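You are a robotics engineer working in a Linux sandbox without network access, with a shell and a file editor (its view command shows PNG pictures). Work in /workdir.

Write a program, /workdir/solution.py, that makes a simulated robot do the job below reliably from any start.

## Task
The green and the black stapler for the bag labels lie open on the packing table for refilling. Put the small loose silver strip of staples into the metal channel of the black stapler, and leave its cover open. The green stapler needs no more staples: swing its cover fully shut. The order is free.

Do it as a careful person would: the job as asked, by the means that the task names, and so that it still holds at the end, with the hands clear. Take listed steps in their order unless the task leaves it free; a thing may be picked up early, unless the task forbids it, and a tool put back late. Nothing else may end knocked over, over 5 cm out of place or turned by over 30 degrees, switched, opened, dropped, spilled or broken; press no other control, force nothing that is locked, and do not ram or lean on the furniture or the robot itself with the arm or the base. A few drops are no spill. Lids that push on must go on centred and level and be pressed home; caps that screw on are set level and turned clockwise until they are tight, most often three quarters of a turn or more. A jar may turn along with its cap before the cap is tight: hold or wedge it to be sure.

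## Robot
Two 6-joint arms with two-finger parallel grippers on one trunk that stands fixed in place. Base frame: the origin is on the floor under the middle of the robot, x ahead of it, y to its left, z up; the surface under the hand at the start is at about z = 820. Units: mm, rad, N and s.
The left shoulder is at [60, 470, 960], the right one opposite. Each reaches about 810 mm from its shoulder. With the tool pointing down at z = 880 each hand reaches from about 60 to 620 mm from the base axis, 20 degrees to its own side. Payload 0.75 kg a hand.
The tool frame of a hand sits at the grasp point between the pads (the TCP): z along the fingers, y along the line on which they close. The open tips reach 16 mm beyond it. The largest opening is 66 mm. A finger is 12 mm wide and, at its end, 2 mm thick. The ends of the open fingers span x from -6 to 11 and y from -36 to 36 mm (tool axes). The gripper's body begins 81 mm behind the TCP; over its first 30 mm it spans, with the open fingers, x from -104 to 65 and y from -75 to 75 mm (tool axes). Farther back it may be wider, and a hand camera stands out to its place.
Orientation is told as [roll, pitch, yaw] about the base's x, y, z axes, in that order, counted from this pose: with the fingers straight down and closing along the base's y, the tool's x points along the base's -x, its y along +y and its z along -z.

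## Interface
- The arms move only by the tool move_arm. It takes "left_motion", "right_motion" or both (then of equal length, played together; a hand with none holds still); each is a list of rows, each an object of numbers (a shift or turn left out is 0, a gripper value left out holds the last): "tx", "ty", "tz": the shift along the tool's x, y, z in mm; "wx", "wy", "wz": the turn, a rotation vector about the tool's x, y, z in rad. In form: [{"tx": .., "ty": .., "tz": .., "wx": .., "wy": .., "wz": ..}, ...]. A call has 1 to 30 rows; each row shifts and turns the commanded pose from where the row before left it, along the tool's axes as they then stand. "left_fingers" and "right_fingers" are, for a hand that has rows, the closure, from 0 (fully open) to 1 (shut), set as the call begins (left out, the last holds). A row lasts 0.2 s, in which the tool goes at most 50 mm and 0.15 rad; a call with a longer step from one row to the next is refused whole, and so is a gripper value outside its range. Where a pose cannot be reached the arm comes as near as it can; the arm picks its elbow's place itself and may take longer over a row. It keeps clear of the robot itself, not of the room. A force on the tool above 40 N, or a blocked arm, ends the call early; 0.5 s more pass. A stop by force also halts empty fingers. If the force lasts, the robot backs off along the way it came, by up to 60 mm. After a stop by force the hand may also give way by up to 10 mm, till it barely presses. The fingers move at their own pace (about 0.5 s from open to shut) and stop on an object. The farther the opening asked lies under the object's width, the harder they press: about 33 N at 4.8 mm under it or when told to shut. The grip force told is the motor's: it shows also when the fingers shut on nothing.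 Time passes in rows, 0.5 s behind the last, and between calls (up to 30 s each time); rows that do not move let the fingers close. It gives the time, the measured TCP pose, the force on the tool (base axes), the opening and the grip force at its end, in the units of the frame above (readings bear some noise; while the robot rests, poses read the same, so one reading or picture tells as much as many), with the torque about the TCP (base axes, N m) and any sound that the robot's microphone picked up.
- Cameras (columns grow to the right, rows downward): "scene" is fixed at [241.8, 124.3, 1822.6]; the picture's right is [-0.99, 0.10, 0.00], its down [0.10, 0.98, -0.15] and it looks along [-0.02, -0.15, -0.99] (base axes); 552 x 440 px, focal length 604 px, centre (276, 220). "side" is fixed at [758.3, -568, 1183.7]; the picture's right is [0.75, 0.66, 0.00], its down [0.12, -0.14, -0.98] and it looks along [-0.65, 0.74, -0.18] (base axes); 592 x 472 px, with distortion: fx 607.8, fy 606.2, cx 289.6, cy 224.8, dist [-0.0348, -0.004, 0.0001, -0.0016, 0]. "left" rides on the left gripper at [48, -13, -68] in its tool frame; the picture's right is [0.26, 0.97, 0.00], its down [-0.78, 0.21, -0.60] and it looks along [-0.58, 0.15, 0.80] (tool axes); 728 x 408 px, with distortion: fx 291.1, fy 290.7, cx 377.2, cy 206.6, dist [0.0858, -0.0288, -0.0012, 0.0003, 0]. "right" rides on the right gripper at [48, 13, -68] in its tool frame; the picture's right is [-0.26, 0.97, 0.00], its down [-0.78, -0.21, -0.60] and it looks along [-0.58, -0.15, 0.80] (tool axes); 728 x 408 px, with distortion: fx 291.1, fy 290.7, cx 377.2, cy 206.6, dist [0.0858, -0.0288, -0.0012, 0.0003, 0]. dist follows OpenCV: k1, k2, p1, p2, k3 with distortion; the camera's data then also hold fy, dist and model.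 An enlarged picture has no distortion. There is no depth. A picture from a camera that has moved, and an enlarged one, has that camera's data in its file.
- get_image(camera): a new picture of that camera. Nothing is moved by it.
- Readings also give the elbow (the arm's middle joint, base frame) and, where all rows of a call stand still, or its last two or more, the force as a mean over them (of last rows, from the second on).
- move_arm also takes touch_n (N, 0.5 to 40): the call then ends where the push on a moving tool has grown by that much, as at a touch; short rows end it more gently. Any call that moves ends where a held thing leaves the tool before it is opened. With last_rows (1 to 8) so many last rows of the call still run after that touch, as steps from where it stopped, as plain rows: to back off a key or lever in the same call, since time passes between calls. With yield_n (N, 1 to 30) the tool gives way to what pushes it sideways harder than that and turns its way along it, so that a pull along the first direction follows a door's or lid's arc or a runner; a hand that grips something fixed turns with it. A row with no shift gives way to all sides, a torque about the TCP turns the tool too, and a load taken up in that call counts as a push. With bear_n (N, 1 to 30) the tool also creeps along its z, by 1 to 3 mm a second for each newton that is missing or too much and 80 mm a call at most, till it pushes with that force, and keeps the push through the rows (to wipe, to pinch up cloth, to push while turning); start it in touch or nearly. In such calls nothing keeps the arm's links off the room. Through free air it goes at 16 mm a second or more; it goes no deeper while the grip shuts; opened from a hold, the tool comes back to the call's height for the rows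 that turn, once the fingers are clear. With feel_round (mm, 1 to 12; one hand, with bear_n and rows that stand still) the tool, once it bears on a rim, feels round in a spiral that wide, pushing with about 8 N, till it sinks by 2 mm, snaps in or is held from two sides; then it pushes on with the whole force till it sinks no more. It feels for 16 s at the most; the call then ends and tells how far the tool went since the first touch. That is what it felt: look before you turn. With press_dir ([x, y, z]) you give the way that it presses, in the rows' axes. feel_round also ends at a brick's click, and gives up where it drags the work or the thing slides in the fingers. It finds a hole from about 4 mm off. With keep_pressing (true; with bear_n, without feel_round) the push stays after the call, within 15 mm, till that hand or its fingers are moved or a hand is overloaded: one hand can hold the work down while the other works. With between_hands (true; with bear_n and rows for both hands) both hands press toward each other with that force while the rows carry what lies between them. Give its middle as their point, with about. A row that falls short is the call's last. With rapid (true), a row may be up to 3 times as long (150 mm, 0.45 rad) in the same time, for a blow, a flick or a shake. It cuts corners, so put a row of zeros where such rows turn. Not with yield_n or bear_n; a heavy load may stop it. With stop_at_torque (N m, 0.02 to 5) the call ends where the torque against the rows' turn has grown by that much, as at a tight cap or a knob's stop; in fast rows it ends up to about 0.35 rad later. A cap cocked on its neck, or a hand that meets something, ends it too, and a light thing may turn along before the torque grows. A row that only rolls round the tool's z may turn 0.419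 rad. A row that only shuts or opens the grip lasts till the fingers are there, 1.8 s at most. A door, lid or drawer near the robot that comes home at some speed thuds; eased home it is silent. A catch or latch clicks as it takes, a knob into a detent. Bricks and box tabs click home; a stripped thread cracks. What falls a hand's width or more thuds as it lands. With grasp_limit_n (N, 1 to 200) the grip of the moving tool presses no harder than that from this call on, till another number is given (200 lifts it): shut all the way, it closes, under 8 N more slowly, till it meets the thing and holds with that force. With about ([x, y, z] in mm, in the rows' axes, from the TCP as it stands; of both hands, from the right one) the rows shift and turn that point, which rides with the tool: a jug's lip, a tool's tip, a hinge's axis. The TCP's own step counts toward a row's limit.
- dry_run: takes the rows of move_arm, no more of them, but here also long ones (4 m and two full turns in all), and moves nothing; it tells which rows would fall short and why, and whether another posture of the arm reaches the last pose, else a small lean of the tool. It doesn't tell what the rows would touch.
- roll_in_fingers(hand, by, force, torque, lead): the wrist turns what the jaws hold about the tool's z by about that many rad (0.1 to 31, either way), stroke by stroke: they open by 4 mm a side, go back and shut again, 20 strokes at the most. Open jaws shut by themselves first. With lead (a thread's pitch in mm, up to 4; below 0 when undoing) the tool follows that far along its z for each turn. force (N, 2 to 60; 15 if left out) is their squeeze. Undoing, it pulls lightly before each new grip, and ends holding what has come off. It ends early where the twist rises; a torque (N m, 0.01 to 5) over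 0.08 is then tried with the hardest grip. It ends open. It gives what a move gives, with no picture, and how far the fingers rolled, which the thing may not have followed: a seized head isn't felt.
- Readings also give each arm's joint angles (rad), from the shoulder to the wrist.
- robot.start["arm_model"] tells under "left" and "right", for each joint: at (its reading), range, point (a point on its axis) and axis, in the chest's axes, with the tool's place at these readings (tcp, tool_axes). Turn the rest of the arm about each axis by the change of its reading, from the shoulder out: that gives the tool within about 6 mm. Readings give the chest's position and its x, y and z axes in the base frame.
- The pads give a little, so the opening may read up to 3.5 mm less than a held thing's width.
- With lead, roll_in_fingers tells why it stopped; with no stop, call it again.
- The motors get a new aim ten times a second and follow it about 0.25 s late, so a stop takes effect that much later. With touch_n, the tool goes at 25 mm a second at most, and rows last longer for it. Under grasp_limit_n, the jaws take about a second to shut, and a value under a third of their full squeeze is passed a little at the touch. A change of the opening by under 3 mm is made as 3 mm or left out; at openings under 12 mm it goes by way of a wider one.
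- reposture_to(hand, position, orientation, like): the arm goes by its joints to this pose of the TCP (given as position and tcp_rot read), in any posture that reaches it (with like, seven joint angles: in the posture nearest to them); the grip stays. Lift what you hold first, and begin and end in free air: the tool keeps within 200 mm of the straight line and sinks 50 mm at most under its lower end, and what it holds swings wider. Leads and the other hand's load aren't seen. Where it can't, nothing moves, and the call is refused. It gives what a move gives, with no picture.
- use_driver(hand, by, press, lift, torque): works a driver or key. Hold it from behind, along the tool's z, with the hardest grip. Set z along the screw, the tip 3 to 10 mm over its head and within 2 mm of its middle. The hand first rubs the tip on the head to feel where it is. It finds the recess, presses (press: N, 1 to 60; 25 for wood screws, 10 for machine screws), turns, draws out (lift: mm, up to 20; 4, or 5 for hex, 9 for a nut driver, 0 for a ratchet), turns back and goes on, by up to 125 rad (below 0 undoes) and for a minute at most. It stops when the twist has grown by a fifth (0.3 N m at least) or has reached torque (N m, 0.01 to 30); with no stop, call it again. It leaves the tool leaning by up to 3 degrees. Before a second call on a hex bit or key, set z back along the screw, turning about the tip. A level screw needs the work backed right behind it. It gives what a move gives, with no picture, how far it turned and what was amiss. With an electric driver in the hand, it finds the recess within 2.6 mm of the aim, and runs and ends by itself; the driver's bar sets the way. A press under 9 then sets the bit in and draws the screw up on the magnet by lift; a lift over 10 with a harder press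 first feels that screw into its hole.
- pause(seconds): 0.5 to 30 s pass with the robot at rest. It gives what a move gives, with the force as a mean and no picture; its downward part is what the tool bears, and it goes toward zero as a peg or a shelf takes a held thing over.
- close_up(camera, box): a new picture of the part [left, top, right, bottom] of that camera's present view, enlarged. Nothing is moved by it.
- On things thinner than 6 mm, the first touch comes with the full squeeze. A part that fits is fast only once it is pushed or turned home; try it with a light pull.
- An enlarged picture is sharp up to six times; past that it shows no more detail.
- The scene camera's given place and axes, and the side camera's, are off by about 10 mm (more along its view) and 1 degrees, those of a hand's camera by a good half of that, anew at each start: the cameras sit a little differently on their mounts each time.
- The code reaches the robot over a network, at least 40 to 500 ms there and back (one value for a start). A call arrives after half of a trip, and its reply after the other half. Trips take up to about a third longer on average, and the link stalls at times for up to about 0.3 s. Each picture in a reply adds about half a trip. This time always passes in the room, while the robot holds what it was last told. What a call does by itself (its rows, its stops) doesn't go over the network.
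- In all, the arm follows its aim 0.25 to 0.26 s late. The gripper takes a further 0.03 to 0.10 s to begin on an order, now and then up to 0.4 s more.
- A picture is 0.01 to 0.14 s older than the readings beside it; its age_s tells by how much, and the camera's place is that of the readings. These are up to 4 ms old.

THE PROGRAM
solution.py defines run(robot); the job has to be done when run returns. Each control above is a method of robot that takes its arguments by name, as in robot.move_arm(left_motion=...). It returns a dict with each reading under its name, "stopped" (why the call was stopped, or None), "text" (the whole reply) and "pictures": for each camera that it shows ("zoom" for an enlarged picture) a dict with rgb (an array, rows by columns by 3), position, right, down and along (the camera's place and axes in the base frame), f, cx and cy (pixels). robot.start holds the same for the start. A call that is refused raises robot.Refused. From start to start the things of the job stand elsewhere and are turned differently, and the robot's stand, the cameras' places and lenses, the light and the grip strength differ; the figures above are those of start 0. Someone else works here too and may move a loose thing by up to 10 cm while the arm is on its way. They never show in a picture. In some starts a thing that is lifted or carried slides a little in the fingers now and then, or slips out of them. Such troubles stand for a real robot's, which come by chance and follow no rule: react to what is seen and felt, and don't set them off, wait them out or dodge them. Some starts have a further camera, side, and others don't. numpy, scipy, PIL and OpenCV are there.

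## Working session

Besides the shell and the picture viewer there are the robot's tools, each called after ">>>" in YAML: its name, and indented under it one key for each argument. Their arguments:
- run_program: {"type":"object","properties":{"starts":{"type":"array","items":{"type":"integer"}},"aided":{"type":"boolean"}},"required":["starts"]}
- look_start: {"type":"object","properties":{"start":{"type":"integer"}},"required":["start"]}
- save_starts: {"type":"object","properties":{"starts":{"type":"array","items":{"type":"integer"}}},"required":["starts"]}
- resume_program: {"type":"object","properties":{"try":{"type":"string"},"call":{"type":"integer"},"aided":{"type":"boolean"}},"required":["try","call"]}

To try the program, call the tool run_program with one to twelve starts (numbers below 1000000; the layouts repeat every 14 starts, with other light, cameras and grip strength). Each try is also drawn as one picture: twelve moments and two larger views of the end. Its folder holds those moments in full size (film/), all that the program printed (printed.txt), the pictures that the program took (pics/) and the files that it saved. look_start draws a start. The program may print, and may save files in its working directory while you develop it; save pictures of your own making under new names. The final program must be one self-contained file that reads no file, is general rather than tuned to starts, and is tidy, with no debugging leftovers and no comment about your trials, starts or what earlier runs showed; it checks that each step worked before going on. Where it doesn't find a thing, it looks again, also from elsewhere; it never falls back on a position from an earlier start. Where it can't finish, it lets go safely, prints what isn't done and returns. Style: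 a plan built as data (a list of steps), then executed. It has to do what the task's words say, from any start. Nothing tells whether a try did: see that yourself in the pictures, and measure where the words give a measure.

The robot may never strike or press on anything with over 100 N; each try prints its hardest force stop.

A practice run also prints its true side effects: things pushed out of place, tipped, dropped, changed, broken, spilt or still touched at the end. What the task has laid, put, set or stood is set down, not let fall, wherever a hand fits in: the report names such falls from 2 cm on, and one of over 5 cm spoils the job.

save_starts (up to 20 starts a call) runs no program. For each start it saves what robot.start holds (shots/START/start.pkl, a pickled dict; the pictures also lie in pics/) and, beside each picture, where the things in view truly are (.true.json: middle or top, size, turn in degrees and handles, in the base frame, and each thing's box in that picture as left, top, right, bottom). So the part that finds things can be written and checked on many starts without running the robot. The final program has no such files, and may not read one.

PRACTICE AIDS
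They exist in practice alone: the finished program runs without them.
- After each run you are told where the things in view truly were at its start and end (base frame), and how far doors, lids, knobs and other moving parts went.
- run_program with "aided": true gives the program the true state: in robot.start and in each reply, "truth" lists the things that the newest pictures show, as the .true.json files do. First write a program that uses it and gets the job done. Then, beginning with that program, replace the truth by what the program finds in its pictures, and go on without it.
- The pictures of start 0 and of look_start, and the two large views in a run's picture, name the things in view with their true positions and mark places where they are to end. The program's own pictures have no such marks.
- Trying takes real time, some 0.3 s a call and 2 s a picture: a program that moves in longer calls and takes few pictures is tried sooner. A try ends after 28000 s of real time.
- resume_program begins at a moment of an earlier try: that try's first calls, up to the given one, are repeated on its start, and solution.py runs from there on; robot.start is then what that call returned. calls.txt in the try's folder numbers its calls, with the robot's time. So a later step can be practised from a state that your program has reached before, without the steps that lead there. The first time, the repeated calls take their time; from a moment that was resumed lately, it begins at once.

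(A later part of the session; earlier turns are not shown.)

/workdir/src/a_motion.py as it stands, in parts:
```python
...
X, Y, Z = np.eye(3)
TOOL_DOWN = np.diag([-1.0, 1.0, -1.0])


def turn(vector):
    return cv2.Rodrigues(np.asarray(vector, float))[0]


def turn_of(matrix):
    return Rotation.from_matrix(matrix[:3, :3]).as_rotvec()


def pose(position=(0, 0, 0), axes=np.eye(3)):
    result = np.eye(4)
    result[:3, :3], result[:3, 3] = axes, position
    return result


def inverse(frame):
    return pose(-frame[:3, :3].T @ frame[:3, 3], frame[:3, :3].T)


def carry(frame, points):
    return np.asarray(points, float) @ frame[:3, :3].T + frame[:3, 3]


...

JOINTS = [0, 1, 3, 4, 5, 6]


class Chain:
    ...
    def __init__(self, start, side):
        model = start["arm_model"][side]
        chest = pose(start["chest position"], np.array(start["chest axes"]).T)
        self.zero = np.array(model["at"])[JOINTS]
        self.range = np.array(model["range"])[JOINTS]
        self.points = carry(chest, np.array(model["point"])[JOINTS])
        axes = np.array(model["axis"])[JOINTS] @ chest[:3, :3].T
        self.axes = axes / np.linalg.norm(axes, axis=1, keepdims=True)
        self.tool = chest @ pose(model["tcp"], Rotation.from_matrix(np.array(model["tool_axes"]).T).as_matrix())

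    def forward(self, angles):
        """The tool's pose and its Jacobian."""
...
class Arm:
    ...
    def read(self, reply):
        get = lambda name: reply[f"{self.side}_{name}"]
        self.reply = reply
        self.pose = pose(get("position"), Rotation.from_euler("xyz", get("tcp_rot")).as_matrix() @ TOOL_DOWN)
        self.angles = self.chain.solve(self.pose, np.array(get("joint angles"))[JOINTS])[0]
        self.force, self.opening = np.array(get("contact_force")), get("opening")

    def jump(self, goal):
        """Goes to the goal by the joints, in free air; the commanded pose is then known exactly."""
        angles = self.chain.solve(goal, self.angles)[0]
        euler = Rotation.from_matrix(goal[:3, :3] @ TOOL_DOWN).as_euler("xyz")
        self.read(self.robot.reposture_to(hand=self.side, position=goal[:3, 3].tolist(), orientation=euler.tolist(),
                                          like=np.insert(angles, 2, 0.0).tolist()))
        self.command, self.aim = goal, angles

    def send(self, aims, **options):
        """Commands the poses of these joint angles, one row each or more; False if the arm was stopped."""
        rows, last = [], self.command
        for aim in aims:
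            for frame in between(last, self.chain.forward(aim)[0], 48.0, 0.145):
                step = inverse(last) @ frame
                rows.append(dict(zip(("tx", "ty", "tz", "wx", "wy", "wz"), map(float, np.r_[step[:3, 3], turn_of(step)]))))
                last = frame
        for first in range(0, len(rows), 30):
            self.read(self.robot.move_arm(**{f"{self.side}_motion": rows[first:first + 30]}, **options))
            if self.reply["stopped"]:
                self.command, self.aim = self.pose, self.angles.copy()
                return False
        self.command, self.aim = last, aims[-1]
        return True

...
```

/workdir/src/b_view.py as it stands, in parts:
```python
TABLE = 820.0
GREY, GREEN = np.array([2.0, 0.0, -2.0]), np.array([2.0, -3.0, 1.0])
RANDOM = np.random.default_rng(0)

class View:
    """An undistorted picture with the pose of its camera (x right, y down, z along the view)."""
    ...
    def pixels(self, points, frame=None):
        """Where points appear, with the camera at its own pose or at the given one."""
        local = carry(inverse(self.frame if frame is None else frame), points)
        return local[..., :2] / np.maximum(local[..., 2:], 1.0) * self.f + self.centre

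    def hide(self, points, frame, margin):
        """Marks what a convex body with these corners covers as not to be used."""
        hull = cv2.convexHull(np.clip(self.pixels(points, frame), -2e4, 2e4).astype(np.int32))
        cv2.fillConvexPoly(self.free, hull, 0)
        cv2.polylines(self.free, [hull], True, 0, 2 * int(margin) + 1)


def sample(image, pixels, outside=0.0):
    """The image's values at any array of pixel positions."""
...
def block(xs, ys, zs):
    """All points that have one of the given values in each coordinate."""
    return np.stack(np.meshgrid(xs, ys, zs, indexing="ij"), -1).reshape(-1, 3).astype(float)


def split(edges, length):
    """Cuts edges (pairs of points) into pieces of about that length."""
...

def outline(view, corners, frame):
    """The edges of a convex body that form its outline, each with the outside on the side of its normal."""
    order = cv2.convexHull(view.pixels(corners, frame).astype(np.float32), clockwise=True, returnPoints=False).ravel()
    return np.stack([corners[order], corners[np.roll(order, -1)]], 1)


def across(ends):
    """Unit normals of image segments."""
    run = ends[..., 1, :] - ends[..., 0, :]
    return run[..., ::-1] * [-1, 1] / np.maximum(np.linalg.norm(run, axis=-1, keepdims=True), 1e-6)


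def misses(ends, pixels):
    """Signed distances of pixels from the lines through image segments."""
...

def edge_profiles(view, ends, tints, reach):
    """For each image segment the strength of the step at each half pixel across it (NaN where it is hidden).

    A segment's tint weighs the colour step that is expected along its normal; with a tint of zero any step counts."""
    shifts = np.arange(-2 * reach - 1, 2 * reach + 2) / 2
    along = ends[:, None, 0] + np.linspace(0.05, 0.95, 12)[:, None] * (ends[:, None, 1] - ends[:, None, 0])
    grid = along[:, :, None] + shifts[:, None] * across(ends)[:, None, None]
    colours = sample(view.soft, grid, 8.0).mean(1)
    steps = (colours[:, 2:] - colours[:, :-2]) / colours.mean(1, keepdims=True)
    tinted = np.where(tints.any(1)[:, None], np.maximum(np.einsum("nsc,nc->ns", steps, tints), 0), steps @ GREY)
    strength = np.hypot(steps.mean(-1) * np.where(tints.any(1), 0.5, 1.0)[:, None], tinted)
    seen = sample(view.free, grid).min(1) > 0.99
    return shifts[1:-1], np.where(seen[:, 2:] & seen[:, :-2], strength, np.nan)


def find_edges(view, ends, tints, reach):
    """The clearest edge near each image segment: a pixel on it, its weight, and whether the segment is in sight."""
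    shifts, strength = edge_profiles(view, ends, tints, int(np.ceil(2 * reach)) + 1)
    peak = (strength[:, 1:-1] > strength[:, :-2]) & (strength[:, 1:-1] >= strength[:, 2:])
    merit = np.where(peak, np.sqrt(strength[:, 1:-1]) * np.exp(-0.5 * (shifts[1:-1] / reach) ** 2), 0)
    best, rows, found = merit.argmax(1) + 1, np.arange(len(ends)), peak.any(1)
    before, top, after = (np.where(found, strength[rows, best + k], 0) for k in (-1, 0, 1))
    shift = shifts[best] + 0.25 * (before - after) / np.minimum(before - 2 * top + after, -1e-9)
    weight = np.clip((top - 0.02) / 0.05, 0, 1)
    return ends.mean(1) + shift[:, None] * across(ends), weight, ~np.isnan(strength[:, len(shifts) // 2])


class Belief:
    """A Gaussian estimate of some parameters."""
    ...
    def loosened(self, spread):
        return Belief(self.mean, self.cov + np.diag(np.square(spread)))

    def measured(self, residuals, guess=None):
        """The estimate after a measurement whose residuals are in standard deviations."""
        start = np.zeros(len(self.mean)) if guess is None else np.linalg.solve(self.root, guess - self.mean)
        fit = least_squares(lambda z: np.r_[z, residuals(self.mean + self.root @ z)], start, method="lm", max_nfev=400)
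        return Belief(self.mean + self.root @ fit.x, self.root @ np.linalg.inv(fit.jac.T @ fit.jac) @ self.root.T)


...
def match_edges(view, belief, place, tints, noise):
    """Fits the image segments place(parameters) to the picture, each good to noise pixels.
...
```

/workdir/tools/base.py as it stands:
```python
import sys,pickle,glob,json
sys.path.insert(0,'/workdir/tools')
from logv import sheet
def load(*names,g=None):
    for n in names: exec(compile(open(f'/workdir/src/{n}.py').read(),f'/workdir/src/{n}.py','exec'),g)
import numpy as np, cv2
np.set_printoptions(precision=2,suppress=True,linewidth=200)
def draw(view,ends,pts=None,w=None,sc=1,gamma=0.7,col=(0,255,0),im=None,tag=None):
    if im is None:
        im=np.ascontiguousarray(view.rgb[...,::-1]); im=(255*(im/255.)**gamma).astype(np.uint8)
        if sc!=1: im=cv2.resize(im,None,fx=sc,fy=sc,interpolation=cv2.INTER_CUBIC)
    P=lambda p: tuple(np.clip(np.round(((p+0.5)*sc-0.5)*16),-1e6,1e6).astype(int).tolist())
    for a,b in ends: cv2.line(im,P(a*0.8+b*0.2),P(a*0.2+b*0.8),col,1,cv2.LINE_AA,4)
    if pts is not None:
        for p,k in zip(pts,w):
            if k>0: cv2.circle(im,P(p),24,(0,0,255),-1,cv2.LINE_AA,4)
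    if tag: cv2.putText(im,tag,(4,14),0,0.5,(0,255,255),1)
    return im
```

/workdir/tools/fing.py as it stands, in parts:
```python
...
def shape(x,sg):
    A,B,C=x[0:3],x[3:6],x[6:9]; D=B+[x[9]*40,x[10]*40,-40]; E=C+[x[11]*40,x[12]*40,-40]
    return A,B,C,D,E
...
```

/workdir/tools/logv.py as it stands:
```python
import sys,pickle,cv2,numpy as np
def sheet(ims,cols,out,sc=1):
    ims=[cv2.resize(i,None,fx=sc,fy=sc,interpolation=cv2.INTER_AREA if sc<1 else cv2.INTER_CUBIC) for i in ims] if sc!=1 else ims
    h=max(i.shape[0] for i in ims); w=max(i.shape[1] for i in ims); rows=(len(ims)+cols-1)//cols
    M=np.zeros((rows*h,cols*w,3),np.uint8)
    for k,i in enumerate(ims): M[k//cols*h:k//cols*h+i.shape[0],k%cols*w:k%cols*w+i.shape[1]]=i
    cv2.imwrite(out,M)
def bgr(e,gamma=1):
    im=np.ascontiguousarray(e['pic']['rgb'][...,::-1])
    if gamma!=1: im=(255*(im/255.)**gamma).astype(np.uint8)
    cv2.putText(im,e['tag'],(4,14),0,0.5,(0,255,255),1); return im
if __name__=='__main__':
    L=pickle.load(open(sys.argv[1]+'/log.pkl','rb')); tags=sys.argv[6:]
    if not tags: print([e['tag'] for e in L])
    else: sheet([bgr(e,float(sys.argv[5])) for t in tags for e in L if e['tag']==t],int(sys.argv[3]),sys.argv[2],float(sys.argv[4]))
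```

View /workdir/view/m.png

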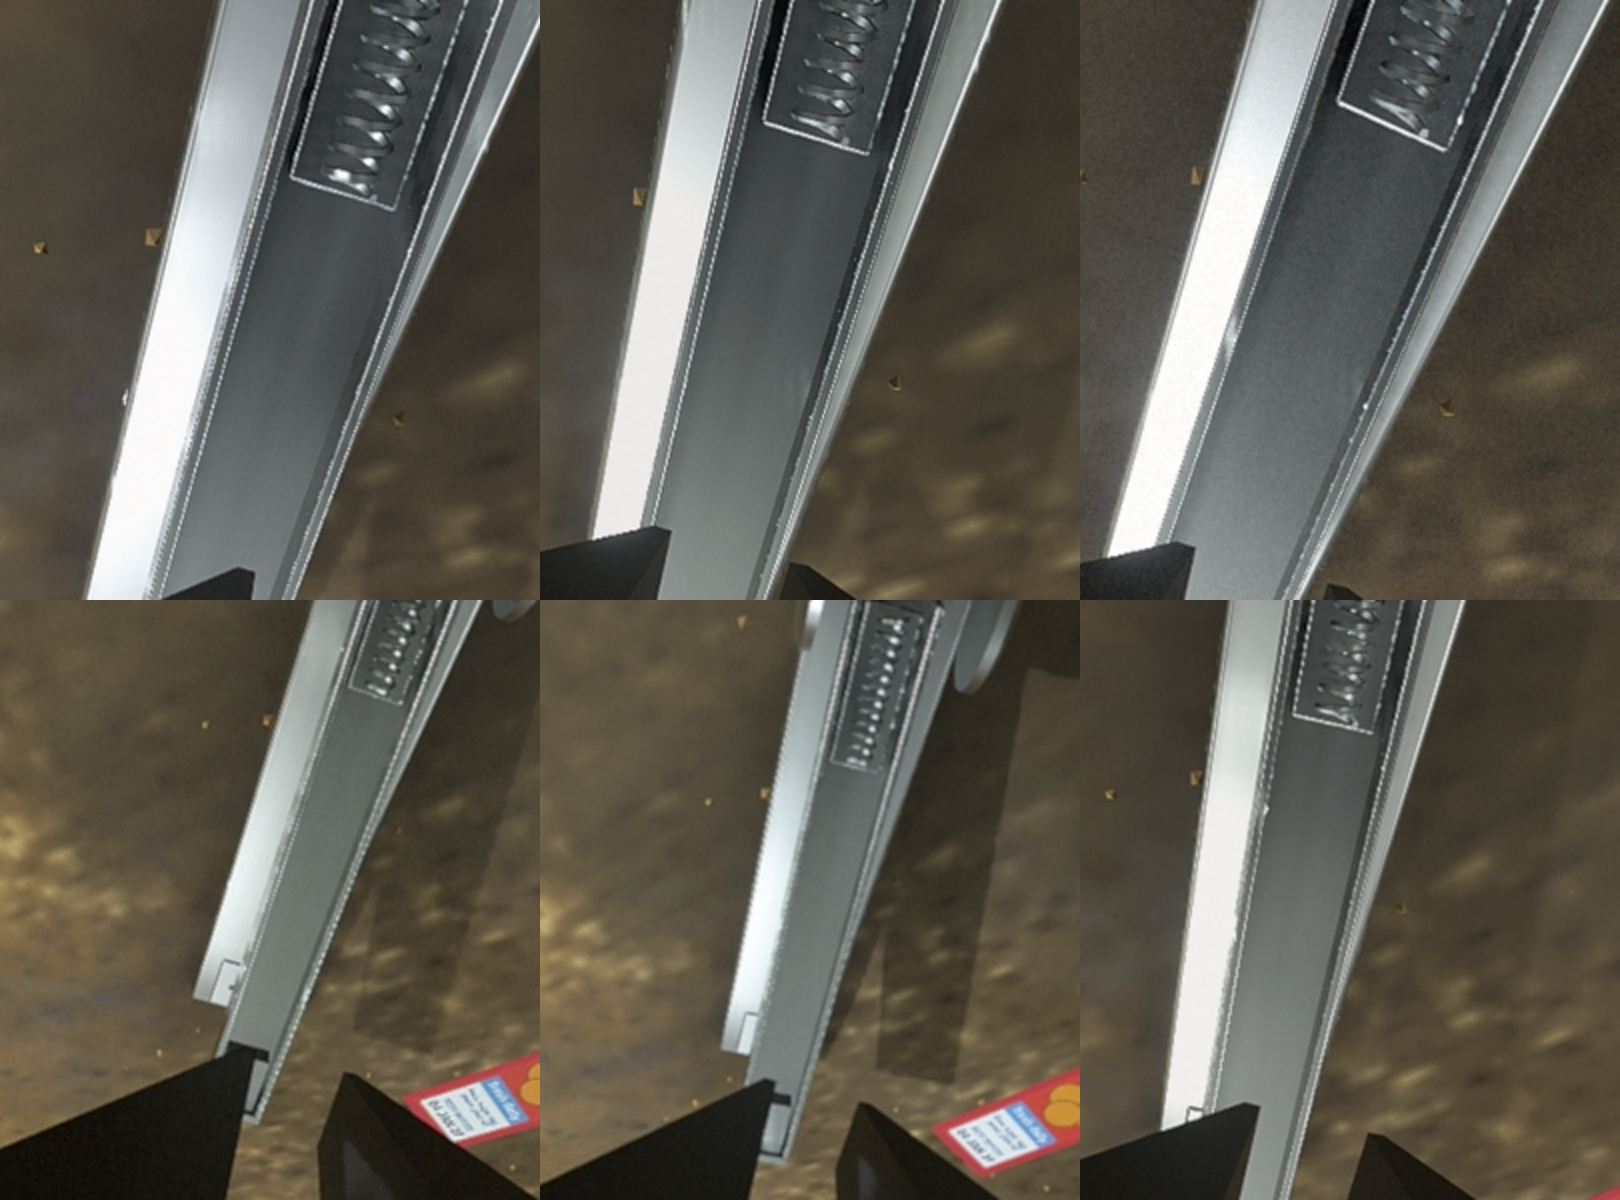

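```bash
cd /workdir; python3 - <<'E'
p='src/a_motion.py'; s=open(p).read()
s=s.replace('''TOOL_DOWN = np.diag([-1.0, 1.0, -1.0])
''','''TOOL_DOWN = np.diag([-1.0, 1.0, -1.0])
''')
s=s.replace('''JOINTS = [0, 1, 3, 4, 5, 6]
''','''JOINTS = [0, 1, 3, 4, 5, 6]
TIP = pose(Z * 16)      # Hand poses are those of the point between the fingertips, this far beyond the TCP.
''')
s=s.replace('''.T).as_matrix())

    def forward''','''.T).as_matrix()) @ TIP

    def forward''')
s=s.replace('''get("tcp_rot")).as_matrix() @ TOOL_DOWN)''','''get("tcp_rot")).as_matrix() @ TOOL_DOWN) @ TIP''')
s=s.replace('''position=goal[:3, 3].tolist(), orientation=euler.tolist(),
                                          like=''','''position=(goal @ inverse(TIP))[:3, 3].tolist(),
                                          orientation=euler.tolist(), like=''')
s=s.replace("48.0, 0.145","46.0, 0.145").replace("step = inverse(last) @ frame\n","step = TIP @ inverse(last) @ frame @ inverse(TIP)\n")
open(p,'w').write(s)
p='src/b_view.py'; s=open(p).read()
s=s.replace('''GREY, GREEN = np.array([2.0, 0.0, -2.0]), np.array([2.0, -3.0, 1.0])
''','''STEP, LINE, GREY_RIM, GREEN_RIM = range(4)      # Kinds of edge: any step, a glint, outlines against the wood.
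''')
a=s.index('def edge_profiles'); b=s.index('def find_edges')
s=s[:a]+'''def edge_profiles(view, ends, kinds, reach):
    """For each image segment the strength of its kind of edge at each half pixel across it (NaN where it is hidden)."""
    shifts = np.arange(-2 * reach - 4, 2 * reach + 5) / 2
    along = ends[:, None, 0] + np.linspace(0.05, 0.95, 12)[:, None] * (ends[:, None, 1] - ends[:, None, 0])
    grid = along[:, :, None] + shifts[:, None] * across(ends)[:, None, None]
    colours = sample(view.soft, grid, 8.0).mean(1)
    colours /= colours.mean(1, keepdims=True)
    at = lambda values, offset: values[:, 4 + offset:values.shape[1] - 4 + offset]
    steps, light = at(colours, 1) - at(colours, -1), colours.mean(-1)
    brighter, warmer = steps.mean(-1), steps @ [2, 0, -2]
    strength = np.choose(kinds[:, None], [
        np.hypot(brighter, warmer),
        np.maximum(at(light, 0) - np.maximum(at(light, -4), at(light, 4)), 0),
        np.hypot(0.5 * brighter, np.maximum(warmer, 0)),
        np.maximum(steps @ [1, -2, 1], 0)])
    seen = sample(view.free, grid).min(1) > 0.99
    return shifts[4:-4], np.where(at(seen, -4) & at(seen, 4), strength, np.nan)


'''+s[b:]
s=s.replace('tints','kinds')
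open(p,'w').write(s)
E
cat > src/c_things.py <<'E'


GREY, DARK, GREEN, WOOD, NOT_WOOD = range(5)


def colour_classes(view):
    """How well each pixel suits each of the five colour classes."""
    red, green, blue = np.moveaxis(np.log(view.soft), -1, 0)
    ramp = lambda values, zero, one: np.clip((values - zero) / (one - zero), 0, 1)
    warmth, lime, light = red - blue, green - red, (red + green + blue) / 3
    wood = (warmth > 0.25) & (lime > -0.35) & (lime < 0) & (view.free > 0.99)
    usual = [np.median(values[wood]) if wood.any() else 0.5 for values in (warmth, lime, light)]
    greenish = ramp(lime - usual[1], 0.15, 0.28) * ramp(green - blue, 0.25, 0.45)
    grey = ramp(warmth, 0.6 * usual[0], 0.25 * usual[0]) * (1 - greenish)
    dark = grey * ramp(light - usual[2], 0.1, -0.3)
    wood = (1 - grey) * (1 - greenish) * ramp(lime - usual[1], -0.25, -0.12)
    classes = np.dstack([grey, dark, greenish, wood, 1 - wood]).astype(np.float32)
    classes[view.free < 0.99] = 0.4
    return classes


def lying(x, y, yaw):
    """The frame of something that lies on the table."""
    return pose([x, y, TABLE], turn(Z * yaw))


def hinged(points, angles):
    """Points of a part that turns about a stapler's pivot, for each of the angles."""
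    cos, sin = np.cos(angles)[..., None], np.sin(angles)[..., None]
    along, side, up = np.asarray(points, float).T
    return np.stack([along * cos - up * sin, side + 0 * cos, along * sin + up * cos + Stapler.PIVOT], -1)


def rectangle(first, last, half, height):
    """The four edges of a level rectangle, the outside on the side of their normals when seen from above."""
    corners = np.array([[first, -half, height], [last, -half, height], [last, half, height], [first, half, height]])
    return np.stack([corners, np.roll(corners, -1, 0)], 1)


def rails(first, last, half, height):
    return rectangle(first, last, half, height)[[0, 2]]


class Strip:
    """The strip of staples. Parameters: x, y, yaw."""
    name, LENGTH, WIDTH, HEIGHT = "strip of staples", 25.0, 9.0, 5.0
    reach, slack, least_score = 14.0, 0.03, 0.55
    anchor = np.array([0, 0, HEIGHT])
    settled, coarse = [], [1.5, 1.5, 0.08]

    def patches(self, params):
        """Groups of points, each with the colour class that it shows."""
        around = np.vstack([block([-12, -4, 4, 12], [-10, 10], [3]), block([-19, 19], [-4, 4], [3])])
        return [(block([-10, -5, 0, 5, 10], [-2.5, 0, 2.5], [self.HEIGHT]), GREY), (around, WOOD)]

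    def edges(self, view, camera, params):
        """A function from the parameters to pieces of edge in the thing's frame, and their kinds."""
        pieces = split(rectangle(-self.LENGTH / 2, self.LENGTH / 2, self.WIDTH / 2, self.HEIGHT), 2.5)
        return lambda _: pieces, np.full(len(pieces), GREY_RIM)


class Stapler:
    """A stapler, its origin under the pivot. Parameters: x, y, yaw, the angles of the cover and of the magazine."""
    PIVOT, RISE, OPEN, SHUT = 19.0, np.radians(14), np.radians(139), np.radians(18.5)
    WALL, FLOOR = -2.45, -9.0
    reach, slack, least_score = 110.0, 0.15, 0.5
    anchor = np.array([30, 0, 22])
    coarse = [2.5, 2.5, 0.04, 0.1, 0.01]

    def __init__(self, name, length, colour):
        self.name, self.length, self.colour = name, length, colour

    def patches(self, params):
        """Groups of points, each with the colour class that it shows."""
        spots = np.linspace(18, self.length - 12, 7)
        metal = np.vstack([hinged(block(spots, [-3, 3], [-4]), np.array(self.RISE)), block(spots, [-8, 8], [4])])
        around = np.vstack([block(spots, [-30, 30], [15]), block([self.length + 25], [-8, 8], [20])])
        cover = hinged(block(np.linspace(22, self.length - 8, 7), [-7, 7], [2]), params[:, 3])
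        beside = hinged(np.vstack([block(spots[2:], [-22, 22], [2]), block([self.length + 12], [-6, 6], [2])]), params[:, 3])
        return [(metal, NOT_WOOD), (around, WOOD), (cover, self.colour), (beside, WOOD)]


def spot(view, thing, low, high):
    """The parameters between the bounds with which the thing's colours suit the picture best, and a score from 0 to 1."""
    low, high = np.array(low, float), np.array(high, float)
    classes = colour_classes(view)
    scale = view.f / abs(view.frame[2, 3] - TABLE)
    maps = [cv2.GaussianBlur(classes[..., k], (0, 0), max(0.8 * scale, 0.3)) for k in range(5)]

    def project(points, params):
        cos, sin = np.cos(params[:, 2:3]), np.sin(params[:, 2:3])
        x, y, z = np.moveaxis(points, -1, 0)
        return view.pixels(np.stack([params[:, :1] + x * cos - y * sin, params[:, 1:2] + x * sin + y * cos,
                                     TABLE + z + 0 * cos], -1))

    def scores(params):
        fits = [sample(maps[colour], project(points, params), 0.3).mean(1) for points, colour in thing.patches(params)]
        return np.prod(fits, 0) ** (2 / len(fits))

    cloud = RANDOM.uniform(low, high, (400000, len(low)))
    middles = project(thing.anchor[None], cloud)[:, 0]
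    nearby = cv2.blur(maps[WOOD], (int(70 * scale) + 1,) * 2)
    cloud = cloud[np.argsort(-np.minimum(sample(maps[NOT_WOOD], middles), 0.6) * np.minimum(sample(nearby, middles), 0.3),
                             kind="stable")[:30000]]
    for step in (3.0, 2.0, 1.2, 0.7, 0.4, 0.2):
        best = cloud[np.argsort(-scores(cloud))[:200]]
        jitter = RANDOM.normal(size=(4000, len(low))) * thing.coarse * step / 1.5
        cloud = np.vstack([best, np.clip(np.repeat(best, 20, 0) + jitter, low, high)])
    return best[0], scores(best[:1])[0]
E
cat > tools/spot1.py <<'E'
from base import *
import time
load('a_motion','b_view','c_things',g=globals())
TH=dict(strip=Strip(),black=Stapler('b',124.7,DARK),green=Stapler('g',105.3,GREEN))
def tr(e,n):
    t={t['name']:t for t in e['truth']}
    if n=='strip': return np.r_[t['staple strip']['centre'][:2],np.radians(t['staple strip']['yaw'])] if 'staple strip' in t else None
    c=t.get(n+' stapler cover'); b=t.get(n+' stapler')
    if c and b: return np.r_[c['pivot'][:2],np.radians([b['yaw'],c['now']+14,14])]
if __name__=='__main__':
  ims=[]
  for r in sorted(glob.glob('/workdir/runs/009*')):
    L={e['tag']:e for e in pickle.load(open(r+'/log.pkl','rb'))}
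    e=L['scene']; v=View(e['pic']); o=r[-3:]
    for n,th in TH.items():
        t0=time.time(); lo,hi=[150,-480,-4],[620,480,4]
        if n!='strip': lo,hi=lo+[th.OPEN-.05,th.RISE],hi+[th.OPEN,th.RISE]
        p,s=spot(v,th,lo,hi); t=tr(e,n); m=180 if n=='strip' else 360
        o+=f' | {n} {s:.2f} {np.round(p[:2]-t[:2])} {(np.degrees(p[2]-t[2])+m/2)%m-m/2:.0f} {time.time()-t0:.1f}s'
    print(o)
    c=colour_classes(v); ims.append((np.dstack([c[...,GREY]-c[...,DARK]*0.5,c[...,GREEN]+c[...,GREY]-c[...,DARK],c[...,WOOD]*0.5+c[...,GREY]-c[...,DARK]]).clip(0,1)*255).astype(np.uint8))
  sheet(ims,3,'/workdir/view/m.png',0.9)
E
cd tools; python3 spot1.py
```

```text
Traceback (most recent call last):
  File "/workdir/tools/spot1.py", line 19, in <module>
    o+=f' | {n} {s:.2f} {np.round(p[:2]-t[:2])} {(np.degrees(p[2]-t[2])+m/2)%m-m/2:.0f} {time.time()-t0:.1f}s'
                                        ~^^^^
TypeError: 'NoneType' object is not subscriptable
```

View /workdir/view/m.png

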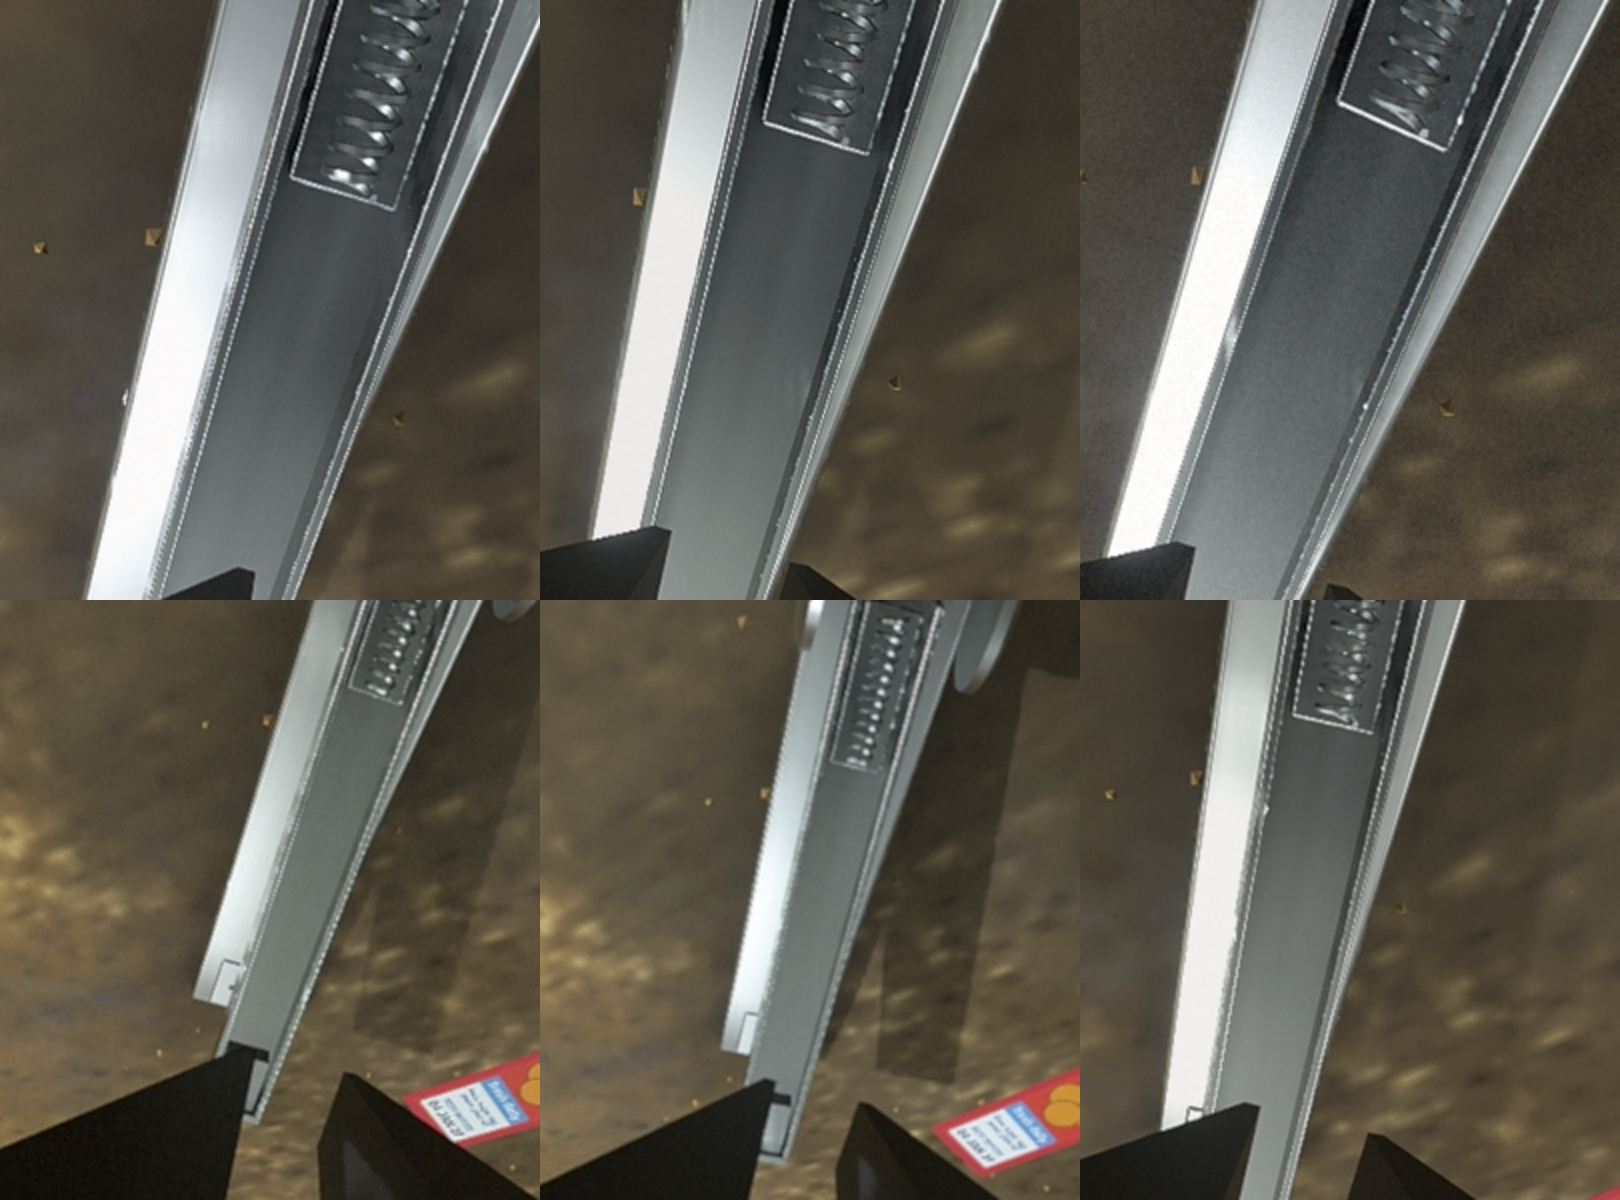

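```bash
cd /workdir/tools; python3 - <<'E'
p='spot1.py'; s=open(p).read()
a=s.index('def tr('); b=s.index("if __name__")
s=s[:a]+'''def tr(start,n):
    t={t['name']:t for f in glob.glob(f'/workdir/shots/{start%14}/pics/*.true.json') for t in json.load(open(f))['things']}
    if n=='strip': return np.r_[t['staple strip']['centre'][:2],np.radians(t['staple strip']['yaw'])]
    return np.r_[np.array(t['green stapler cover']['pivot'][:2])+[0,230*(n=='black')],np.radians([-45,139,14])]
'''+s[b:]
s=s.replace("tr(e,n)","tr(int(r.split('start')[1]),n)")
open(p,'w').write(s)
E
python3 spot1.py
```

```text
rt1 | strip 1.00 [-14. -18.] 1 0.2s | black 1.00 [-14. -13.] 0 0.4s | green 1.00 [-14. -13.] -1 0.3s
t11 | strip 0.99 [ 8. 29.] 4 0.2s | black 0.98 [10. 28.] 1 0.4s | green 1.00 [12. 27.] 1 0.3s
rt3 | strip 0.97 [43.  1.] -1 0.2s | black 1.00 [38.  2.] 2 0.4s | green 1.00 [36. -4.] 1 0.4s
rt5 | strip 1.00 [10. 14.] 0 0.2s | black 1.00 [11. 13.] 0 0.3s | green 1.00 [ 8. 19.] 1 0.4s
rt8 | strip 0.99 [ 26. -17.] 1 0.2s | black 0.92 [ 23. -12.] 0 0.4s | green 1.00 [18. -8.] -0 0.3s
rt9 | strip 1.00 [-14.  -4.] -2 0.2s | black 1.00 [-17.  -4.] -1 0.4s | green 1.00 [-25.   4.] -1 0.4s
```

View /workdir/view/m.png

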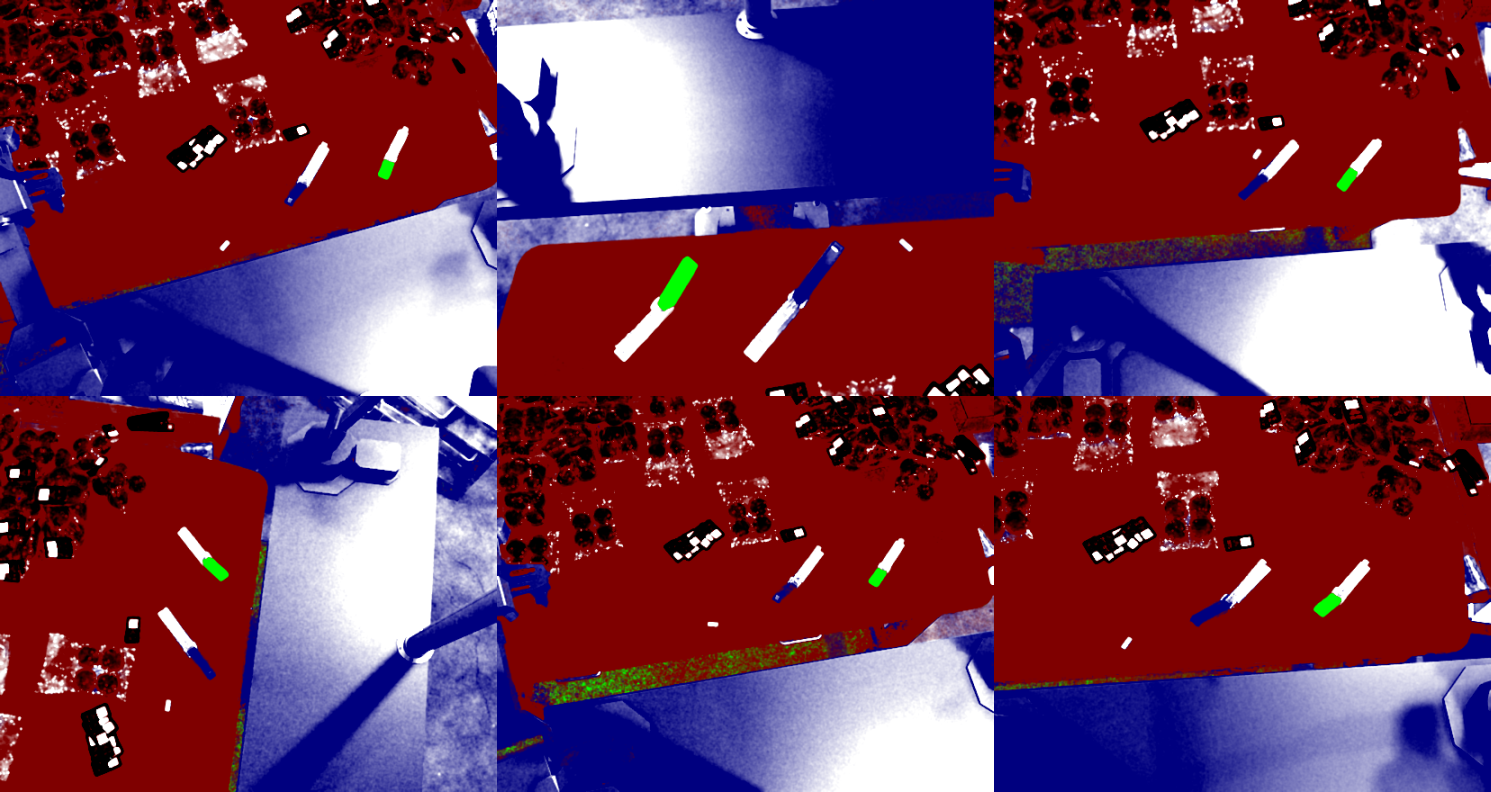

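```bash
cd /workdir; python3 - <<'E'
p='src/c_things.py'; s=open(p).read()
s=s.replace('''        return [(metal, NOT_WOOD), (around, WOOD), (cover, self.colour), (beside, WOOD)]
''','''        return [(metal, NOT_WOOD), (around, WOOD), (cover, self.colour), (beside, WOOD)]

    def cover(self):
        g = self.G
        return np.vstack([block([5, self.length + g['cl']], [-g['cw'], g['cw']], [g['cb'], g['cm']]),
                          block([5, self.length + g['cl2']], [-g['cw2'], g['cw2']], [g['ct']])])

    def parts(self):
        g = self.G
        front = self.length + g['ml']
        return [(0, rectangle(14, self.length + g['bl'], g['bw'], g['bz'])[:3], GREY_RIM, 7),
                (4, rails(32, front - 3, g['iw'], g['iz']), LINE, 5),
                (4, rails(16, front, g['ow'], g['oz']), STEP, 7),
                (4, rectangle(16, front, g['ow'], g['oz'])[1:2], GREY_RIM, 3),
                (4, rectangle(12, g['pl'], g['pw'], g['pz'])[:3], LINE, 3),
                (4, rectangle(front + g['ll'], front, 4.5, g['lz'])[3:], STEP, 3)]

    def edges(self, view, camera, params):
        """A function from the parameters to pieces of edge in the thing's frame, and their kinds."""
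        swung = lambda points, angle: hinged(points.reshape(-1, 3), np.array(angle)).reshape(points.shape)
        place = lambda group, points, x: swung(points, x[group]) if group else points
        cover = swung(self.cover(), params[3])
        magazine = swung(block([5, self.length - 9], [-7, 7], [-2, -10.5]), params[4])
        order = outline(view, cover, camera)
        counts = lambda e, l: np.maximum(1, np.rint(np.linalg.norm(e[:, 0] - e[:, 1], axis=1) / l)).astype(int)
        get = lambda: [(g, e, k, l) for g, e, k, l in self.parts()] + [(3, self.cover()[order], GREEN_RIM if self.colour == GREEN else GREY_RIM, 7)]
        ns = [counts(e, l) for g, e, k, l in get()]
        def cut(e, n):
            i = np.repeat(np.arange(len(n)), n); k = np.concatenate([np.arange(m) for m in n])
            f = 0.04 + 0.92 * np.stack([k, k + 1], 1) / n[i, None]
            return e[i, :1] + (e[i, 1:] - e[i, :1]) * f[..., None]
        keep, kinds = [], []
        for (g, e, k, l), n in zip(get(), ns):
            pieces = cut(e, n); middles = view.pixels(place(g, pieces, params).mean(1), camera)
            seen = pieces[:, :, 0].min(1) > (16 if g == 3 else 0)
            for body in {0: [magazine, cover], 4: [cover], 3: []}[g]:
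                seen &= ~covered(view.pixels(body, camera), middles)
            keep.append(seen); kinds += [k] * seen.sum()
        self.ids = np.concatenate([np.full(s.sum(), i) for i, s in enumerate(keep)])
        fixed = [(g, cut(e, n)[s]) for (g, e, k, l), n, s in zip(get(), ns, keep)]
        def pieces(x, again=False):
            parts = [(g, cut(e, n)[s]) for (g, e, k, l), n, s in zip(get(), ns, keep)] if again else fixed
            return np.concatenate([place(g, e, x) for g, e in parts])
        return pieces, np.array(kinds)
    G = dict(cl=0, cl2=-2, cw=11.5, cw2=10, cb=-4, cm=7, ct=9, ml=-8.7, bl=0, bw=11.5, bz=4, iw=5.5, iz=-2.45, ow=6.65, oz=-2.45, pl=30, pw=4.5, pz=-3.5, ll=-16, lz=-4)
''')
open(p,'w').write(s)
p='src/b_view.py'; s=open(p).read()
a=s.index('def outline'); b=s.index('def across')
s=s[:a]+'''def outline(view, corners, frame):
    """The pairs of a convex body's corners that form its outline, each with the outside on the side of its normal."""
    order = cv2.convexHull(view.pixels(corners, frame).astype(np.float32), clockwise=True, returnPoints=False).ravel()
    return np.stack([order, np.roll(order, -1)], 1)


def covered(corners, pixels):
    """Which of the pixels lie within the convex hull of the corner pixels."""
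    hull = cv2.convexHull(corners.astype(np.float32))
    return np.array([cv2.pointPolygonTest(hull, (float(x), float(y)), False) > 0 for x, y in pixels], bool)


'''+s[b:]
open(p,'w').write(s)
E
cat > src/d_hand.py <<'E'


FINGER_END = np.array([[5, 0, 0], [5, 1.5, 0], [-5, 0, 0], [-5, 1.5, 0]])
FINGER_RISE = np.array([[0.21, 0.107, -1], [0.2, 0.45, -1], [-0.34, 0.09, -1], [-0.34, 0.45, -1]])


def fingers(opening, length):
    """The corners of the last part of each finger, in the hand's frame."""
    corners = np.vstack([FINGER_END, FINGER_END + FINGER_RISE * length]) + Y * opening / 2
    return corners * [1, -1, 1], corners


def adjusted(frame, error):
    """The frame shifted by error[:3] and turned about its origin by error[3:6], both in its parent's axes."""
    return pose(frame[:3, 3] + error[:3], turn(error[3:6]) @ frame[:3, :3])


def fit_fingers(view, belief, mount, opening):
    """Refines the estimate of how the camera sits on the hand by the outline of the fingers."""
    pieces = []
    for corners in fingers(opening, 24):
        pairs = outline(view, corners, adjusted(mount, belief.mean))
        pieces += list(split(corners[pairs[pairs.min(1) < 4]], 3))
    pieces = np.array(pieces)
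    return match_edges(view, belief, lambda x: view.pixels(pieces, adjusted(mount, x)), np.full(len(pieces), GREY_RIM), 0.7)


class Track:
    """Where a thing lies, estimated together with the error of the pose that the hand reads near it.

    The estimate holds the error's shift and turn, then the thing's parameters."""

    def __init__(self, hand, thing, params):
        self.hand, self.thing, self.seen_from = hand, thing, None
        self.belief = Belief(np.r_[hand.error, params], np.r_[6, 6, 6, hand.doubt, hand.doubt, hand.doubt, 100, 100, 1, thing.coarse[3:]])

    @property
    def params(self):
        return self.belief.mean[6:]

    @property
    def frame(self):
        return lying(*self.params[:3])

    def true(self, read):
        return adjusted(read, self.belief.mean)

    def read(self, true):
        return adjusted(true, -self.belief.mean)

    def camera(self, view, x):
        """The camera's pose in the thing's frame."""
        return inverse(lying(*x[6:9])) @ adjusted(view.hand, x) @ self.hand.mount

    def advance(self, view):
        """Allows for the change of the hand's error since the last picture."""
        if self.seen_from is not None:
            way = np.linalg.norm(view.hand[:3, 3] - self.seen_from[:3, 3])
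            angle = np.linalg.norm(turn_of(inverse(self.seen_from) @ view.hand))
            shift, spin = 0.3 + 0.02 * way + 8 * angle, 0.002 + 0.0001 * way + 0.02 * angle
            self.belief = self.belief.loosened(np.r_[[shift] * 3, [spin] * 3, np.zeros(len(self.params))])
        self.seen_from = view.hand
        view.frame = self.true(view.hand) @ self.hand.mount

    def spot(self, view, low, high):
        """Looks for the thing anywhere between these bounds of its parameters; False if it isn't there."""
        self.advance(view)
        params, score = spot(view, self.thing, low, high)
        self.score = score
        if score < self.thing.least_score:
            return False
        marks = self.thing.marks
        seen = view.pixels(carry(lying(*params[:3]), marks))
        size = view.f / np.linalg.norm(lying(*params[:3])[:3, 3] - view.frame[:3, 3]) * self.thing.coarse[0]
        cov = self.belief.cov.copy()
        cov[6:], cov[:, 6:] = 0, 0
        cov[6:, 6:] = np.diag(np.square(np.r_[100, 100, 1, self.thing.coarse[3:]]))
        self.belief = Belief(np.r_[self.belief.mean[:6], params], cov).measured(
            lambda x: (view.pixels(marks, self.camera(view, x)) - seen).ravel() / size)
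        return self.match(view)

    def match(self, view):
        """Fits the thing's edges to the picture; False, and nothing learnt, if they aren't there."""
        self.advance(view)
        camera = self.camera(view, self.belief.mean)
        pieces, kinds = self.thing.edges(view, camera, self.params)
        noise = np.hypot(0.4, self.thing.slack * view.f / np.linalg.norm(camera[:3, 3] - self.thing.anchor))
        place = lambda x: view.pixels(pieces(x[6:]), self.camera(view, x))
        belief, support = match_edges(view, self.belief, place, kinds, noise)
        self.last = (place(belief.mean), support, kinds, pieces)
        self.support = np.nansum(support) / max(np.isfinite(support).sum(), 0.3 * len(support))
        if self.support < self.thing.least_support:
            return False
        self.belief = belief
        view.frame = self.true(view.hand) @ self.hand.mount
        return True
E
python3 - <<'E'
p='/workdir/src/c_things.py'; s=open(p).read()
s=s.replace("    settled, coarse = [], [1.5, 1.5, 0.08]\n","    marks, coarse, least_support = block([-12, 12], [0], [HEIGHT]), [1.5, 1.5, 0.08], 0.6\n")
s=s.replace("    coarse = [2.5, 2.5, 0.04, 0.1, 0.01]\n","    marks, coarse, least_support = block([0, 100], [0], [20]), [3, 3, 0.04, 0.1, 0.004], 0.3\n")
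open(p,'w').write(s)
E
cat > tools/off.py <<'E'
# offline stand-ins for the logged runs 009*
from base import *
import time
load('a_motion','b_view','c_things','d_hand',g=globals())
class H: pass
def hand(L,side):
    h=H(); h.error=np.zeros(6); h.doubt=0.06; c='c'+side[0]
    v=View(L[c+'66']['pic']); h.nominal=inverse(L[c+'66']['tool']@TIP)@v.frame
    b=Belief(np.zeros(6),[5.5]*3+[.008]*3)
    for t in(c+'66',c+'10'): b,s=fit_fingers(View(L[t]['pic']),b,h.nominal,L[t]['opening'])
    h.mount=adjusted(h.nominal,b.mean); return h
def view(L,h,t):
    v=View(L[t]['pic']); v.hand=v.frame@inverse(h.nominal); v.tag=t
    for c in fingers(L[t]['opening'],55): v.hide(c,h.mount,4)
    return v
def logs(pat='009*'):
    for r in sorted(glob.glob('/workdir/runs/'+pat)): yield r.split('start')[1],{e['tag']:e for e in pickle.load(open(r+'/log.pkl','rb'))}
def tr(L,t):
    return {x['name']:x for x in L[t]['truth']}
def pic(v,T,tag='',sc=1):
    e,s=T.last[:2]; im=draw(v,e[s>0.3],tag=f'{tag} {v.tag} {T.support:.2f}',sc=sc); return draw(v,e[s<=0.3],col=(0,0,255),im=im,sc=sc)
E
cat > tools/trk1.py <<'E'
from off import *
ims=[]
for n,L in logs():
    h=hand(L,'left'); t=tr(L,'b0'); th=Stapler('b',124.7,DARK); p=np.r_[t['black stapler cover']['pivot'][:2],-.785,th.OPEN,th.RISE]
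    T=Track(h,th,p); d=np.array([60,60,.3,.02,0]); o=n
    for k,tag in enumerate(('b0','cl66','b1','b2','b3')):
        v=view(L,h,tag); t0=time.time(); ok=T.spot(v,p-d,p+d) if k==0 else T.match(v)
        o+=f' {T.support:.2f}'
        if n in sys.argv[1:] and k!=3: ims.append(pic(v,T,n))
    print(o,T.score.round(2),T.belief.mean[:3],np.degrees(T.belief.mean[3:6]),T.params[:2]-p[:2],np.degrees(T.params[2:]),round(time.time()-t0,2))
    th=Strip(); t=tr(L,'s0')['staple strip']; p=np.r_[t['centre'][:2],np.radians(t['yaw'])]; T=Track(h,th,p); d=np.array([100,100,1.6]); o='   '
    for k,tag in enumerate(('s0','s1','s2')):
        if tag not in L: continue
        v=view(L,h,tag); ok=T.spot(v,p-d,p+d) if k==0 else T.match(v); o+=f' {T.support:.2f}'
    print(o,T.score.round(2),T.belief.mean[:3],np.degrees(T.belief.mean[3:6]),T.params[:2]-p[:2],np.degrees(T.params[2]-p[2]).round(1),np.sqrt(np.diag(T.belief.cov))[2:6]*[1,57,57,57])
sheet(ims,2,'/workdir/view/m.png')
E
cd tools; python3 trk1.py 1 9
```

```text
1 0.59 0.57 0.74 0.72 0.69 1.0 [0.69 0.13 3.23] [ 5.81 -0.01 -4.77] [1.7  7.23] [-50.38 144.59  14.02] 0.25
    1.00 1.00 0.00 1.0 [-2.09 -0.26 -6.56] [-2.55 -0.3   1.96] [-2.31 -8.76] 1.4 [1.62 1.45 1.96 2.62]
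11 0.58 0.61 0.48 0.68 0.67 0.98 [-0.58  0.32  5.62] [ 5.32 -1.46 -3.3 ] [-3.04  7.77] [-47.63 144.75  14.05] 0.3
    1.00 1.00 0.25 1.0 [-0.18 -1.09 -5.28] [ 3.26 -5.4   0.29] [-0.62 -4.14] 2.6 [1.47 1.8  1.55 2.73]
3 0.68 0.63 0.73 0.69 0.82 0.99 [  2.71  -0.87 -12.37] [-0.98 -0.6  -0.14] [-3.69  4.35] [-43.13 136.36  14.03] 0.31
    1.00 1.00 1.0 [-0.6  -0.09 -7.49] [-4.13 -1.1   0.31] [ 1.54 -3.47] 2.5 [1.22 1.71 1.51 2.67]
5 0.58 0.67 0.72 0.80 0.70 0.99 [ -0.18   1.05 -11.75] [ 0.58 -0.81 -1.22] [-1.25  4.74] [-47.17 146.88  14.12] 0.29
    1.00 1.00 1.0 [-1.46 -0.69 -6.05] [-1.21  0.56  2.13] [-2.32 -7.  ] 1.8 [1.21 1.13 2.24 2.58]
8 0.67 0.72 0.80 0.69 0.72 0.96 [-3.78  1.1  -8.25] [-4.39 -1.55  1.22] [-3.74  9.23] [-45.13 140.98  13.91] 0.27
    1.00 1.00 1.00 1.0 [-3.64 -2.12 -3.98] [-2.66 -0.17  2.32] [-4.13  0.71] 0.4 [0.62 0.82 1.15 2.39]
9 0.59 0.57 0.64 0.68 0.71 0.98 [ 2.66 -1.31 -9.4 ] [-2.23  2.51 -0.02] [5.09 1.85] [-49.58 146.08  14.07] 0.3
    0.95 1.00 0.02 0.81 [ 1.89 -2.09 -4.05] [-3.73  0.51  2.92] [ 8.53 -3.35] -1.8 [1.65 1.96 1.62 2.58]
```

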